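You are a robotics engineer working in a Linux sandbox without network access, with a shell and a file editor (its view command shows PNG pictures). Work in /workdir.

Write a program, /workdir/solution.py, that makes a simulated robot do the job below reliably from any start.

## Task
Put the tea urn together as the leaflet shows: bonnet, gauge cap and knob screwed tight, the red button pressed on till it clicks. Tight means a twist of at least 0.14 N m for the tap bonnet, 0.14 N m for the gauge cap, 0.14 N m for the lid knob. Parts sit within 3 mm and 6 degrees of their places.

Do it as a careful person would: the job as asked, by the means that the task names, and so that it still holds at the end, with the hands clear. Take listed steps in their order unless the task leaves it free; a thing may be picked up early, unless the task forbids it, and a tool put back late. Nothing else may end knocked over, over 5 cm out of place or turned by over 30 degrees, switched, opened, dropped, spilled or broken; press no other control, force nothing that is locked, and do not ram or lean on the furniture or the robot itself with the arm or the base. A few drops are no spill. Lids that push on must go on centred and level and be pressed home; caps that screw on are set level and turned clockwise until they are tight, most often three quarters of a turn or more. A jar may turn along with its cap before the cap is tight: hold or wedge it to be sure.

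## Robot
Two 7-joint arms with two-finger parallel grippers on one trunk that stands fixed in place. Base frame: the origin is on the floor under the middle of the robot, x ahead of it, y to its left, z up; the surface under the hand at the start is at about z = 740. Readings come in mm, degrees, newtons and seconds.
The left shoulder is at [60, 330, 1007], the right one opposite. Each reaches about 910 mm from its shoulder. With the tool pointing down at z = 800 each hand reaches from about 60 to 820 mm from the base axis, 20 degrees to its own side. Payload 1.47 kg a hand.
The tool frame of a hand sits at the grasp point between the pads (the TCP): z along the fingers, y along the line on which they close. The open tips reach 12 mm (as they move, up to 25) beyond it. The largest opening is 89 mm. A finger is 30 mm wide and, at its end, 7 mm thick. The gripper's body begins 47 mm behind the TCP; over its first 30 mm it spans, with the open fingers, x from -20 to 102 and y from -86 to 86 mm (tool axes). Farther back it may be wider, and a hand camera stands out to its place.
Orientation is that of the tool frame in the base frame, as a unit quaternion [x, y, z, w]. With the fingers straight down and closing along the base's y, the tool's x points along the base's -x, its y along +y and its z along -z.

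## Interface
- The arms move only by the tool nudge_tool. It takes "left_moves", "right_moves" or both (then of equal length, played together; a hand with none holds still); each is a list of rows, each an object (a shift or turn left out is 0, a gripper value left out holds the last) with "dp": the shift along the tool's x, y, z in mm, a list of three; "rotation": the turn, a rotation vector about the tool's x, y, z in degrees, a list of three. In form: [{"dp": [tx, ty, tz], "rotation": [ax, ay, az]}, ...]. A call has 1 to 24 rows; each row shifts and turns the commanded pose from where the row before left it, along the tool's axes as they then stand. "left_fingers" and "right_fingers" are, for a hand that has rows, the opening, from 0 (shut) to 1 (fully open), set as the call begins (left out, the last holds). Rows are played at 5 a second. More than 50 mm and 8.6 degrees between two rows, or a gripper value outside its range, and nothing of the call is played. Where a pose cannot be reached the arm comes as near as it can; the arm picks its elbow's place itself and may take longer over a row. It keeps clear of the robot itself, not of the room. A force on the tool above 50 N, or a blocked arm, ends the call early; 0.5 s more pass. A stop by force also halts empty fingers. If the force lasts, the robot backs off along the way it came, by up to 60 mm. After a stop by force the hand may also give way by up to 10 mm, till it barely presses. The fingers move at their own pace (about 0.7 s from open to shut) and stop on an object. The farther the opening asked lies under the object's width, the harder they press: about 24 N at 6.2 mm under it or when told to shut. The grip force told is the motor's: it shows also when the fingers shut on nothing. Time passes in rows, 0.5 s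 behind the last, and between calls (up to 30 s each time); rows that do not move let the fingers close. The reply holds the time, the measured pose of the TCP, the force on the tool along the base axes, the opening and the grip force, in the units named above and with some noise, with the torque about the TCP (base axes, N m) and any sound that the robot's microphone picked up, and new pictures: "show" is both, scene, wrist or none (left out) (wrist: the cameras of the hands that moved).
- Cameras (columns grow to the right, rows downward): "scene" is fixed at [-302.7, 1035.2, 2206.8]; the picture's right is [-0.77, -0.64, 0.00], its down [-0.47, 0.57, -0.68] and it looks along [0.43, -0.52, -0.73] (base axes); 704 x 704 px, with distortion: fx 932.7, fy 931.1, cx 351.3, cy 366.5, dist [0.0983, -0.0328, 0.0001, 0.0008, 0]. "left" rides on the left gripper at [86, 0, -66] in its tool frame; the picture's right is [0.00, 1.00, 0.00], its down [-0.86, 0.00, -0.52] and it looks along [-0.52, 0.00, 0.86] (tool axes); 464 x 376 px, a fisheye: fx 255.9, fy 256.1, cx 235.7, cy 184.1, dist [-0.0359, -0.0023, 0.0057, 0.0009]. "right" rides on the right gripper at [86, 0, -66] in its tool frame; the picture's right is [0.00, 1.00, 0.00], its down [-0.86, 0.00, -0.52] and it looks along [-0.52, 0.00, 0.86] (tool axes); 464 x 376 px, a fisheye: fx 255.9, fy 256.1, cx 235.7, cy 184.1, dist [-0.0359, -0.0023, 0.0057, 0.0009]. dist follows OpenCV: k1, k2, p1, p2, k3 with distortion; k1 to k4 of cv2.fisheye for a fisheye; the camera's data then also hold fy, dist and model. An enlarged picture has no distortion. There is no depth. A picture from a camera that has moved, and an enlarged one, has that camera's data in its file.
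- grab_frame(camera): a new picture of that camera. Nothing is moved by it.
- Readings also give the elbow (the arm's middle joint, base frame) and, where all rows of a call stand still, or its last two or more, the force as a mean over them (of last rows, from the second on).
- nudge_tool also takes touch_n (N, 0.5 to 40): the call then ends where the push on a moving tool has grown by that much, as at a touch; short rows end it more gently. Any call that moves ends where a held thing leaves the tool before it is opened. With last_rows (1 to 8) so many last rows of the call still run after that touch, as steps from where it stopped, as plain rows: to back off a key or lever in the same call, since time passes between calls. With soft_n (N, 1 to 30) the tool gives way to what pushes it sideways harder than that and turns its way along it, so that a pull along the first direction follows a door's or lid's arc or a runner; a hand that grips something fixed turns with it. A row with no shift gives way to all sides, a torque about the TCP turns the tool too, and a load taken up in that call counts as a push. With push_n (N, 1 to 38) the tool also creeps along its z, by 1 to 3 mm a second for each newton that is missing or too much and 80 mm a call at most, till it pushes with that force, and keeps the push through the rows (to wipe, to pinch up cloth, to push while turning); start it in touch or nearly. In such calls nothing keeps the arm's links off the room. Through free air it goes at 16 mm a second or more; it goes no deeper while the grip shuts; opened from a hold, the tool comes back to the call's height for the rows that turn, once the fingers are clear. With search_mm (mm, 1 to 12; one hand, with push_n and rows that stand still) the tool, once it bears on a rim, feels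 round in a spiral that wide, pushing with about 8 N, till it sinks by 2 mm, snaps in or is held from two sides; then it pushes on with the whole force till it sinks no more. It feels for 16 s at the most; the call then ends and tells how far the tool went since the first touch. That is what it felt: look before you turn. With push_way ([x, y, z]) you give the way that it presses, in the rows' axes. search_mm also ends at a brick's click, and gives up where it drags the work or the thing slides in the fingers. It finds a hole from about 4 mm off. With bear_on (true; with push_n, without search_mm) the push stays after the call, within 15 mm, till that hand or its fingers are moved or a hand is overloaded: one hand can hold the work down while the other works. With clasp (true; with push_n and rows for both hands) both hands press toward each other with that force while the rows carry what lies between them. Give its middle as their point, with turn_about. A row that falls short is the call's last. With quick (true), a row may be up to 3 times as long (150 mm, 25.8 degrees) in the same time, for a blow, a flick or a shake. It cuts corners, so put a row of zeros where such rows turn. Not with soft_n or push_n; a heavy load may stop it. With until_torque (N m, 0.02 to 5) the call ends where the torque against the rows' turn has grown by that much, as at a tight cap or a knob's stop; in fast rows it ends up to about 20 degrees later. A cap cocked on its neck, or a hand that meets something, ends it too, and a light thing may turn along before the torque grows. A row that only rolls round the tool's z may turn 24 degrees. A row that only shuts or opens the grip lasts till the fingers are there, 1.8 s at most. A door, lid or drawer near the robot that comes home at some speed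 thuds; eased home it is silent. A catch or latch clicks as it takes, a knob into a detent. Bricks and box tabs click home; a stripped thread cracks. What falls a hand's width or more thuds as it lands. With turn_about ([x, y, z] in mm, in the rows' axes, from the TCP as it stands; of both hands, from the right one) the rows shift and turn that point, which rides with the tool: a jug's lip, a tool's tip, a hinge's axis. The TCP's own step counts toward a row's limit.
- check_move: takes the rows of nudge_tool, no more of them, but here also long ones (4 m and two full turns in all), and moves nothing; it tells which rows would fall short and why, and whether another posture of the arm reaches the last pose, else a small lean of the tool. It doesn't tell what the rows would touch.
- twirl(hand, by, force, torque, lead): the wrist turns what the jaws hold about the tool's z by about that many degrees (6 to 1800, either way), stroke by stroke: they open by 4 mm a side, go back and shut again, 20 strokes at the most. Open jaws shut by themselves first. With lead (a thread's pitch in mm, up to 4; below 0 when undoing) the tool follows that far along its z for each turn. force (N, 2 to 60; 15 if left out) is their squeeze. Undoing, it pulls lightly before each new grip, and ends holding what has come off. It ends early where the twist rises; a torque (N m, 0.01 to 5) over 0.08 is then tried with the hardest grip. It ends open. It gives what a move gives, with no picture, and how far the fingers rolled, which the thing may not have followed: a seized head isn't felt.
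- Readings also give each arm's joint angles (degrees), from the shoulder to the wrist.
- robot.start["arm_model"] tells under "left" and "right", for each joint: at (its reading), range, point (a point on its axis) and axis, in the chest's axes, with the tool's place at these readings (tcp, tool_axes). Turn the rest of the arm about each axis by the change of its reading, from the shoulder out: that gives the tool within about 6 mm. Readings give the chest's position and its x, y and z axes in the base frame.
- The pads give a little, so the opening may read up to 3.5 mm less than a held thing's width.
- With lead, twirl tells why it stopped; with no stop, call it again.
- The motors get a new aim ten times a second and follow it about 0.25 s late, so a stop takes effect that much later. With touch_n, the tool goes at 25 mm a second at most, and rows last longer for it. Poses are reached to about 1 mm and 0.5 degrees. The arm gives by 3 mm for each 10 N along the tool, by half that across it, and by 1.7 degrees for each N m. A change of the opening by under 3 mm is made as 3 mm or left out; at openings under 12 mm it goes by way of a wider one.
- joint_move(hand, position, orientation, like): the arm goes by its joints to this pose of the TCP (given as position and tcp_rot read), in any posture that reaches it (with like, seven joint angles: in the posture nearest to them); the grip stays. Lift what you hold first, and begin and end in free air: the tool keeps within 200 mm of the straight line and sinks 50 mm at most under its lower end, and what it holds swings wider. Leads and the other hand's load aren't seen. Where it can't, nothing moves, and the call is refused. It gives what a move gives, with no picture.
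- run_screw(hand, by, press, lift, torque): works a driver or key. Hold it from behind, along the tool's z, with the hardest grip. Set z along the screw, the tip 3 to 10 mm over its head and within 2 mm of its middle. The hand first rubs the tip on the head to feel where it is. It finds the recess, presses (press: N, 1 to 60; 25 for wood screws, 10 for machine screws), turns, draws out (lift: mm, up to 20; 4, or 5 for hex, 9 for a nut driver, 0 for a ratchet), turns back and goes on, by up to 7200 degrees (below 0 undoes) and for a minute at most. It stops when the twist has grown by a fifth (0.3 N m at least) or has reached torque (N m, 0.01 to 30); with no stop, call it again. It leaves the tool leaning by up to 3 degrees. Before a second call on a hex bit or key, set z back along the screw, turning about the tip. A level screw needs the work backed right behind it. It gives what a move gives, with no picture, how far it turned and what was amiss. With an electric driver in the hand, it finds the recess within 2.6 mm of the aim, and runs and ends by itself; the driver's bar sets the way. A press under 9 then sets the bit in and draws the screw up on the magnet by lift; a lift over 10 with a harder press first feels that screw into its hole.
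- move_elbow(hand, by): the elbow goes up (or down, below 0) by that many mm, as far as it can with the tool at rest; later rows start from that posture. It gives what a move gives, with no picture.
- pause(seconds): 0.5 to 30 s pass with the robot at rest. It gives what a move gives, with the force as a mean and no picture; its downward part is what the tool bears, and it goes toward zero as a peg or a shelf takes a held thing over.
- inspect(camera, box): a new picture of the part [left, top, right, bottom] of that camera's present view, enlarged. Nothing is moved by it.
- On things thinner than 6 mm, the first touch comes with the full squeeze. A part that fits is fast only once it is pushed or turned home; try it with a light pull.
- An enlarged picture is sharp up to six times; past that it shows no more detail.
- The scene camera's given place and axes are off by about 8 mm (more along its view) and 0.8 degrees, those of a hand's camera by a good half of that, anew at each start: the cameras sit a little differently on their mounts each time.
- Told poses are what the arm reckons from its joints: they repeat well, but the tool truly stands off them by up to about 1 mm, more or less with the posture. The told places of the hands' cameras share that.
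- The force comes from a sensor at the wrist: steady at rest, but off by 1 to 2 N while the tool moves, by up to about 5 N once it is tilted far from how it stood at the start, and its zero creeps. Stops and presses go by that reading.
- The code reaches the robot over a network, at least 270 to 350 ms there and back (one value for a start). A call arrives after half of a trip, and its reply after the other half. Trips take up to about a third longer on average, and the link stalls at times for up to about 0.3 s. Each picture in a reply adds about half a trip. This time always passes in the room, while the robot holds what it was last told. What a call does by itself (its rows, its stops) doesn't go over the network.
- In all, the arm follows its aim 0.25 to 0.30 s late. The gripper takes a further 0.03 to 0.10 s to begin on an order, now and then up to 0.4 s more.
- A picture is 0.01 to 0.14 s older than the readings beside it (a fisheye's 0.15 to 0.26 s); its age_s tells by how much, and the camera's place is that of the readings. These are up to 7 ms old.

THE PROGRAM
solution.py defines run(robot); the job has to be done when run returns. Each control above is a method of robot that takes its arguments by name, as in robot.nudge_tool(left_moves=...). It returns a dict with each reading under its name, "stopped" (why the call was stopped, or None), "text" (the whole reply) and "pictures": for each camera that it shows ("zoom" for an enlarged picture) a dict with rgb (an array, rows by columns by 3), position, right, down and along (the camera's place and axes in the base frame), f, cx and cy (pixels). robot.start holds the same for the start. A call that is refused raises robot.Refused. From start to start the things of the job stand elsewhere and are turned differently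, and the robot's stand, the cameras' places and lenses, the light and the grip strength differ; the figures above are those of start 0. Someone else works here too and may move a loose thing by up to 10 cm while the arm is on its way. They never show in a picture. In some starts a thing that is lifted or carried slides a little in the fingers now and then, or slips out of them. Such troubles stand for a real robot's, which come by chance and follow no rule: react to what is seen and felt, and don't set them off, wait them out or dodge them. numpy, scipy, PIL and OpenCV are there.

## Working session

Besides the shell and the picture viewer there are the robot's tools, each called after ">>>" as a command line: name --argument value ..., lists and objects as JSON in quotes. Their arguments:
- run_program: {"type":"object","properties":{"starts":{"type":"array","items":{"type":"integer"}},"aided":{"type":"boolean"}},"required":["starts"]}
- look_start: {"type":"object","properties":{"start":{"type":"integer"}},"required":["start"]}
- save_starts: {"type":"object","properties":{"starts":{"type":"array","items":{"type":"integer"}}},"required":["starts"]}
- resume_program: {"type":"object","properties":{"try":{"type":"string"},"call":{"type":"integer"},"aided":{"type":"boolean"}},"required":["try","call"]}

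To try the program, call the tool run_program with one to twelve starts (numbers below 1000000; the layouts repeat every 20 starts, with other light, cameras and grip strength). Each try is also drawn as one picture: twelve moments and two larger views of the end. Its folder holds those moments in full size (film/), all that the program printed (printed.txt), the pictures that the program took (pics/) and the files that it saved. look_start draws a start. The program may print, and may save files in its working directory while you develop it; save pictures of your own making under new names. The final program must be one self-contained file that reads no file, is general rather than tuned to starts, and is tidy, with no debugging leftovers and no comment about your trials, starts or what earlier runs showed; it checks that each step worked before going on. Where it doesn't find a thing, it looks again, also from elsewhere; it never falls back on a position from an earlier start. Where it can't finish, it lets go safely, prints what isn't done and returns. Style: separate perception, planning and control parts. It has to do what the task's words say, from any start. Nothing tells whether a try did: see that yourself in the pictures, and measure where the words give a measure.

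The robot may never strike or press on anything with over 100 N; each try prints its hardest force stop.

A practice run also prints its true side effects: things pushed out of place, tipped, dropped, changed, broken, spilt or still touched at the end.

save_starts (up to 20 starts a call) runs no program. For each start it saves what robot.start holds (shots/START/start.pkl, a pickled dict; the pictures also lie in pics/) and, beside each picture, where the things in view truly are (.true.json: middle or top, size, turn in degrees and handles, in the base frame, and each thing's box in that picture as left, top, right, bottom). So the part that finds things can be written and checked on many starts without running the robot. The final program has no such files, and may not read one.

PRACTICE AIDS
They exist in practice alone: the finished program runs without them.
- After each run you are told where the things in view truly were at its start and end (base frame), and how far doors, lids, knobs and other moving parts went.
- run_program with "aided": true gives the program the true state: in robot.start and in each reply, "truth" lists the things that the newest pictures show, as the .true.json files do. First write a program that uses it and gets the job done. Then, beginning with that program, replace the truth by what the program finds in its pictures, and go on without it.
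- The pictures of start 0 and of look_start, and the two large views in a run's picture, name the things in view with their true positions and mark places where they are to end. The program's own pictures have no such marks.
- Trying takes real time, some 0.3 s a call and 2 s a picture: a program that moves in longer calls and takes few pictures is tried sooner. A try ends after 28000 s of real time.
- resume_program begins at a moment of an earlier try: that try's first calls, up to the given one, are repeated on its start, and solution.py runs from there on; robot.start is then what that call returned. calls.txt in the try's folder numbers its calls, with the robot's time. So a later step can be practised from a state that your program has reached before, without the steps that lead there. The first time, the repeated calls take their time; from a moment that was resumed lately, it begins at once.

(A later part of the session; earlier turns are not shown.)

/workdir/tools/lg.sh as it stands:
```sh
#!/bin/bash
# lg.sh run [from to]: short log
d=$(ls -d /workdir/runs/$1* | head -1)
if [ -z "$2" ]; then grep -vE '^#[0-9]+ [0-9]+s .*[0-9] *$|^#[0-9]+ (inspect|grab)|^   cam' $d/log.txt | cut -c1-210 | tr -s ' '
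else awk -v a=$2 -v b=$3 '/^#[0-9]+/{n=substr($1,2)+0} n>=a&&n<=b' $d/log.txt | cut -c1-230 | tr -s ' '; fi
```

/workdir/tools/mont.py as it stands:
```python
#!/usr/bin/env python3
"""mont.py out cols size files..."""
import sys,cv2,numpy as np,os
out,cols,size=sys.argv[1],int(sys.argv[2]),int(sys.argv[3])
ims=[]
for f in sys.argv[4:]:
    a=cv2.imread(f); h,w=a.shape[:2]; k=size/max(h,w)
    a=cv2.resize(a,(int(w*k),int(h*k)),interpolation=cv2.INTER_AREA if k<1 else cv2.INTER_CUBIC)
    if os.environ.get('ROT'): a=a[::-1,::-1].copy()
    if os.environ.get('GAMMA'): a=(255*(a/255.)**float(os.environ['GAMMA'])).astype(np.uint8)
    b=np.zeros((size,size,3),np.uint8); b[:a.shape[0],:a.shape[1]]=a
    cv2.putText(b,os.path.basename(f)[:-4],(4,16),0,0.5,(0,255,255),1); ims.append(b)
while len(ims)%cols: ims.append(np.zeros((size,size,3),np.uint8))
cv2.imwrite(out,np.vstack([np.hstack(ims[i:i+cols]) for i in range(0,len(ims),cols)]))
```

View /workdir/view/a.png

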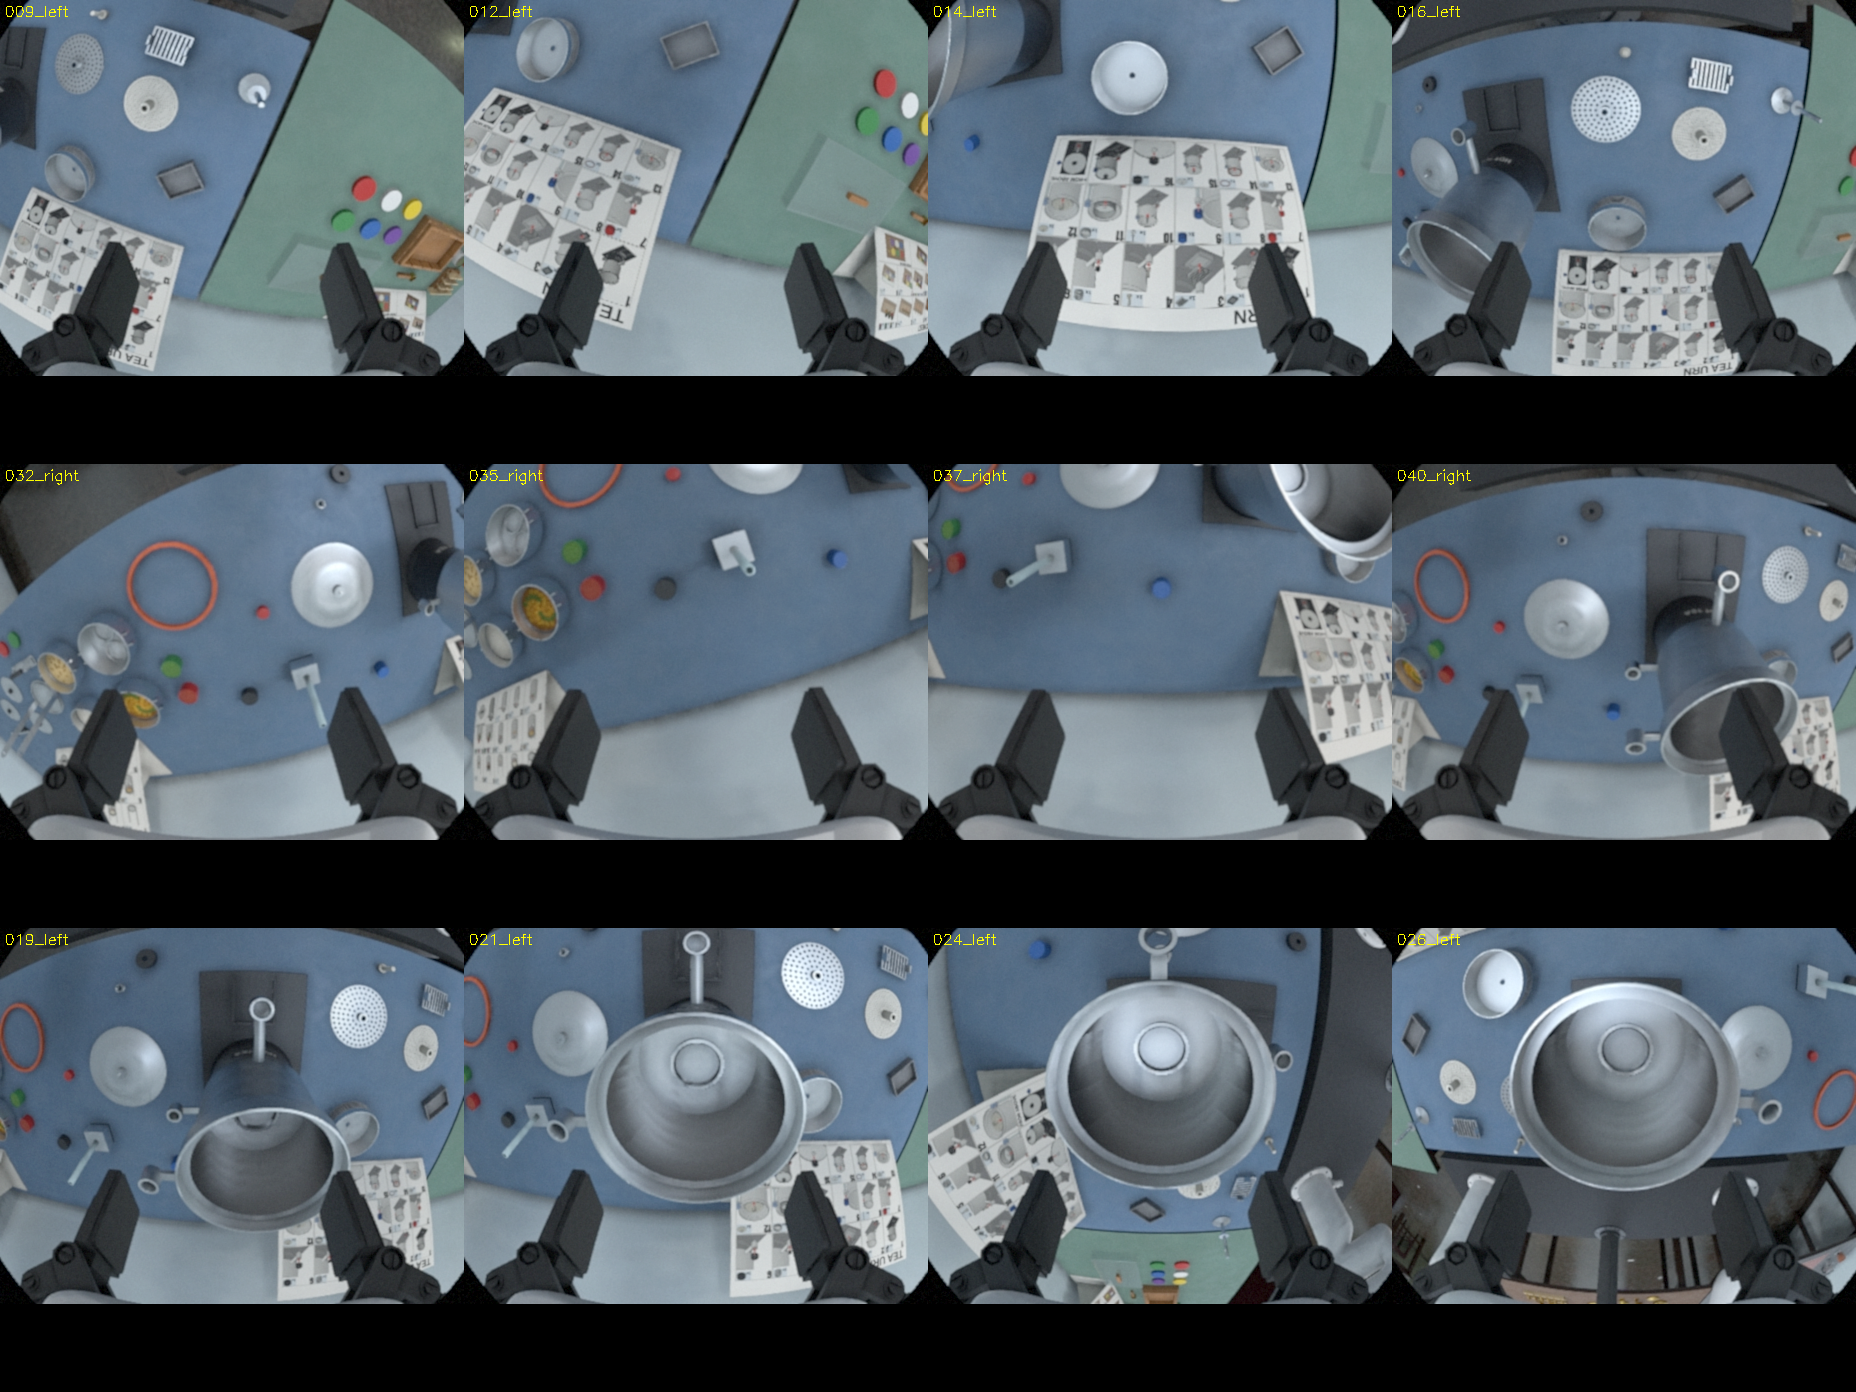

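```bash
cd /workdir; tools/lg.sh 013 119 181 | cut -c1-200 | head -70; P=runs/004_start12/pics; ls $P | tr '\n' ' '
```

```text
#120 200s joint l 0 p [ 290.3 520.3 1110.3] yaw 89.8 f [-0.2 0.4 0. ] m [-0.06 -0.03 0. ] gap 18.0 0.0 
#121 201s nudge r 1 {'right_fingers': 0.61} p [318.3 -49.6 950.1] yaw -25.1 f [ 0.1 -0.5 -0.1] m [0.07 0.01 0.03] gap 54.0 0.1 
#122 203s nudge r 3 p [ 317.7 -49.3 1060.7] yaw -24.9 f [ 0.2 -0.3 -0.3] m [0.05 0.01 0.02] gap 54.0 0.1 
#123 206s joint r 0 p [ 245. -217.2 1060.9] yaw -139.8 f [-0.2 -0.4 -0.1] m [ 0.05 -0.02 0. ] gap 54.0 0.0 
#124 208s nudge r 7 p [ 245.1 -218.3 816.1] yaw -139.9 f [-0.1 -0.2 0.2] m [ 0.03 -0.04 0. ] gap 54.4 0.1 
#125 inspect right 
no readings
 fit 1 at [ 244.57 -219.33 740. ] d [-0.86 -1.11 0. ] [0. 0. 0.] sup 0.41
#126 210s nudge r 2 p [ 244.5 -219.9 793.3] yaw -140.0 f [ 0.2 -0.5 0. ] m [ 0.05 0.02 -0.02] gap 54.0 0.0 
#127 212s nudge r 6 {'touch_n': 4} p [ 245.2 -219.2 770.1] yaw -140.0 f [-0.2 -0.6 -0.1] m [ 0.08 -0.03 -0.01] gap 54.0 0.1 
#128 213s nudge r 1 {'right_fingers': 0.0} p [ 245.2 -219.2 770.3] yaw -140.0 f [-0.3 -0.6 -0.1] m [ 0.08 -0.03 0. ] gap 33.2 27.7 
#129 inspect right 
no readings
 fit 2 at [ 245.48 -219.43 740. ] d [-0.63 0.33 0. ] [ 0. -0. 0.] sup 0.43
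#130 215s nudge r 3 p [ 244.9 -218.9 816.2] yaw -139.9 f [-0.3 -0.6 -0.6] m [ 0.06 -0.02 -0.01] gap 33.2 27.4 
#131 218s nudge r 7 p [ 244.8 -219.5 1065.2] yaw -139.9 f [-0.1 -0.3 0.1] m [ 0.05 -0.03 0. ] gap 33.2 27.7 
#132 220s joint r 0 p [ 318.9 -49.9 1064.9] yaw -24.6 f [ 0.3 -0.4 0. ] m [0.06 0.03 0.03] gap 33.2 27.9 
#133 222s nudge r 3 p [319.2 -50.2 958. ] yaw -24.8 f [ 0. -0.4 0.5] m [0.08 0.01 0.02] gap 33.2 28.3 
#134 inspect right 
no readings
 fit 3 at [320.65 -50.67 928.46] d [1.02 0.16 0.76] [-0.41 0.8 -0. ] sup 0.64
 fit 4 at [462.62 -49.33 740. ] d [2.92 0.5 0. ] [0. 0. 0.] sup 0.54
 fit 5 at [459.6 -50.66 740. ] d [-0.11 -0.82 0. ] [0. 0. 0.] sup 0.32
#135 224s nudge r 1 p [320.4 -49.5 955.8] yaw -24.9 f [ 0.4 0.2 -0.3] m [0.02 0.03 0. ] gap 33.2 28.4 
#136 225s nudge r 2 p [320.7 -49.4 941.6] yaw -25.1 f [ 0. -0.4 -0.4] m [0.06 0. 0.03] gap 33.2 27.5 
#137 230s nudge r 22 {'touch_n': 3} p [320. -49.1 925.5] yaw -25.1 f [ 0. -0.4 1.1] m [0.06 0. 0.03] gap 33.2 27.7 STOP in row 20 (right hand): touch; 's line, as far along as the tool got
TOUCH0 [-137.67 1. 155.99]
#138 231s nudge r 1 p [317.5 -51.2 925.7] yaw -25.1 f [-0.1 -0.4 0.4] m [ 0.05 -0.02 0.03] gap 33.2 27.9 
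#139 233s nudge r 24 {'touch_n': 3} p [317.8 -50.2 925.7] yaw -25.1 f [ 0.2 -0.4 0.8] m [0.05 0.03 0.02] gap 33.2 27.6 STOP in row 3 (right hand): touch; 's line, as far along as the tool got
TOUCH tap bonnet True [-139.88 -0.09 156.19]
#140 235s nudge r 7 {'push_n': 5, 'push_way': [0.32, -0.01, 0.95], 'until_torque': 0.08} p [317.6 -49.1 925.3] yaw -52.7 f [ 0.3 -0.7 5.8] m [0.05 0.04 0.02] gap 33.2 27.7 
STROKE 27.60390476600793 27.60390476600793 dz -0.40000000000009095 twist 0.021102650220107304
#141 237s nudge r 1 {'right_fingers': 0.48} p [317.3 -49.4 922.6] yaw -52.7 f [ 0. -0.7 0.3] m [0.1 0.01 0.04] gap 43.2 0.0 
#142 240s nudge r 9 p [317.7 -51.5 925.4] yaw 14.9 f [0.3 0.2 0.3] m [0.01 0.03 0.02] gap 43.2 0.1 
#143 241s nudge r 1 {'right_fingers': 0.0} p [317.5 -51.6 926. ] yaw 14.8 f [ 0.1 -0.7 2.5] m [ 0.04 -0.07 0.02] gap 8.0 28.1 
#144 246s nudge r 17 {'push_n': 5, 'push_way': [0.32, -0.01, 0.95], 'until_torque': 0.08} p [317.3 -48.3 925.9] yaw -53.2 f [ 0.2 -1.6 4.7] m [ 0.06 -0.01 0.04] gap 8.0 27.7 
STROKE 68.0421058324298 95.64601059843773 dz -0.10000000000002274 twist 0.0435726341437009
#145 247s nudge r 1 {'right_fingers': 0.48} p [316.8 -47.6 924.4] yaw -53.3 f [ 0. -0.2 -0.3] m [ 0.01 -0.01 0.01] gap 43.6 0.0 
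#146 249s nudge r 9 p [316. -51.9 926.2] yaw 14.9 f [ 0. -0.1 0.1] m [ 0.01 -0.01 0.02] gap 43.6 0.0 
#147 251s nudge r 1 {'right_fingers': 0.0} p [315.9 -52. 926.3] yaw 14.9 f [-0.3 -0.1 -0.1] m [ 0.03 -0.05 0.02] gap 8.0 27.5 
#148 255s nudge r 17 {'push_n': 5, 'push_way': [0.32, -0.02, 0.95], 'until_torque': 0.08} p [318.1 -48.2 926.1] yaw -53.1 f [-0.8 -1.1 5.6] m [-0.02 -0.01 0.03] gap 8.0 27.7 
STROKE 68.01615479220993 163.66216539064766 dz -0.1999999999999318 twist 0.033819614875684786
#149 257s nudge r 1 {'right_fingers': 0.48} p [318.1 -49. 923.1] yaw -53.3 f [-0.2 -0.6 0.1] m [ 0.09 -0.03 0.04] gap 42.8 0.1 
#150 260s nudge r 9 p [317.2 -51.1 926. ] yaw 15.2 f [ 0.3 -0.1 -0.3] m [0.02 0.04 0.01] gap 42.8 0.0 
#151 261s nudge r 1 {'right_fingers': 0.0} p [317.3 -51.1 926.2] yaw 15.2 f [ 0.4 -0.1 0.9] m [0.03 0. 0.01] gap 8.0 27.7 
#152 266s nudge r 17 {'push_n': 5, 'push_way': [0.32, -0.02, 0.95], 'until_torque': 0.08} p [317.8 -47.4 926.2] yaw -52.6 f [-1.3 -2.9 6.7] m [-0.02 0.01 0.03] gap 8.0 27.9 
STROKE 67.72042801465824 231.3825934053059 dz 0.0 twist 0.04003187997147692
#153 268s nudge r 1 {'right_fingers': 0.48} p [317.5 -47.6 924.1] yaw -52.6 f [-0.1 -0.4 0. ] m [ 0.06 -0.01 0.04] gap 42.8 0.1 
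#154 270s nudge r 9 p [316. -50.8 926.2] yaw 15.4 f [-0.1 -0.5 0. ] m [0.06 0. 0.02] gap 42.8 0.1 
#155 272s nudge r 1 {'right_fingers': 0.0} p [316.2 -50.8 926.4] yaw 15.3 f [ 0.2 -1.1 0.1] m [0.08 0. 0.03] gap 8.0 27.6 
#156 276s nudge r 17 {'push_n': 5, 'push_way': [0.33, -0.02, 0.95], 'until_torque': 0.08} p [317. -46.8 926.2] yaw -52.7 f [-1.1 -3.2 4.3] m [-0.01 0.01 0.05] gap 8.0 28.4 
STROKE 67.98398348862315 299.36657689392905 dz -0.1999999999999318 twist 0.06321675453042654
#157 278s nudge r 1 {'right_fingers': 0.48} p [316.8 -45.8 923.8] yaw -52.7 f [ 0.1 -0.8 -0.1] m [0.12 0.01 0.04] gap 42.4 0.0 
#158 281s nudge r 9 p [314.7 -51.6 926.1] yaw 15.6 f [ 0. -0.2 0. ] m [0.05 0.01 0.01] gap 42.8 0.1 
#159 282s nudge r 1 {'right_fingers': 0.0} p [314.6 -51.8 925.9] yaw 15.4 f [ 0.2 -0.4 -0.2] m [0.06 0.02 0.02] gap 8.0 28.3 
#160 287s nudge r 17 {'push_n': 5, 'push_way': [0.32, -0.02, 0.95], 'until_torque': 0.08} p [316.6 -46.1 925.8] yaw -52.6 f [-0.2 -0.6 5.3] m [ 0.03 -0.02 0.04] gap 8.0 27.9 
STROKE 68.06362895128223 367.4302058452113 dz -0.10000000000002274 twist 0.04283434361510902
#161 289s nudge r 1 {'right_fingers': 0.48} p [316.5 -46.1 923.2] yaw -52.7 f [-0.3 -0.5 -0.1] m [ 0.07 -0.04 0.03] gap 42.8 0.1 
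#162 292s nudge r 9 p [314. -52.2 925.7] yaw 15.7 f [-0.2 -0.3 0. ] m [ 0.05 -0.03 0.01] gap 42.8 0.2 
#163 293s nudge r 1 {'right_fingers': 0.0} p [314. -52.2 926.4] yaw 15.8 f [-0.2 -1.4 2.3] m [ 0.02 -0.06 0.02] gap 8.0 27.8 
#164 297s nudge r 17 {'push_n': 5, 'push_way': [0.33, -0.02, 0.94], 'until_torque': 0.08} p [315.7 -44.8 926.3] yaw -52.2 f [-0.7 -0.7 4.7] m [ 0.04 -0.06 0.04] gap 8.0 27.5 
STROKE 68.06033393014354 435.4905397753548 dz -0.10000000000002274 twist 0.04695030771545713
#165 299s nudge r 1 {'right_fingers': 0.48} p [315.7 -44.8 926.3] yaw -52.1 f [-0.2 -0.7 -0.1] m [ 0.1 -0.03 0.04] gap 42.8 0.1 
#166 302s nudge r 9 p [311.9 -53.5 924.1] yaw 16.2 f [-0.1 -0.2 0.2] m [ 0.03 -0.02 0.01] gap 42.8 0.2 
#167 303s nudge r 1 p [313.2 -52.1 926.6] yaw 15.8 f [ 0. -0.1 -0.1] m [ 0.01 -0.01 0.02] gap 42.8 0.1 
#168 304s nudge r 1 {'right_fingers': 0.0} p [313.2 -52.2 926.5] yaw 15.6 f [-0.2 -0.2 0.1] m [ 0.03 -0.03 0.02] gap 8.0 28.3 
#169 309s nudge r 17 {'push_n': 5, 'push_way': [0.33, -0.03, 0.94], 'until_torque': 0.08} p [315. -44.3 926.5] yaw -52.4 f [-1.1 -2. 3.9] m [-0.01 0. 0.03] gap 8.0 27.7 
STROKE 68.01710244031261 503.50764221566743 dz 0.0 twist 0.04658113029834837
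#170 311s nudge r 1 {'right_fingers': 0.48} p [315.1 -44.1 924.5] yaw -52.4 f [-0.1 -0.6 0.1] m [ 0.09 -0.01 0.03] gap 42.8 0.0 
#171 313s nudge r 9 p [311.8 -53.2 926.2] yaw 15.6 f [ 0. -0.2 -0.1] m [ 0.04 -0.01 0.02] gap 42.8 0.2 
000_left.json 000_left.png 000_right.json 000_right.png 000_scene.json 000_scene.png 001_zoom.json 001_zoom.png 002_zoom.json 002_zoom.png 003_zoom.json 003_zoom.png 004_zoom.json 004_zoom.png 005_zoom.json 005_zoom.png 006_zoom.json 006_zoom.png 007_zoom.json 007_zoom.png 008_zoom.json 008_zoom.png 009_zoom.json 009_zoom.png 010_zoom.json 010_zoom.png 011_zoom.json 011_zoom.png 013_zoom.json 013_zoom.png 
```

```bash
cd /workdir; P=runs/004_start12/pics; python3 tools/mont.py view/a.png 5 330 $P/0*_zoom.png $P/0*_left.png 2>&1 | tail -1
```

```text
(no output)
```

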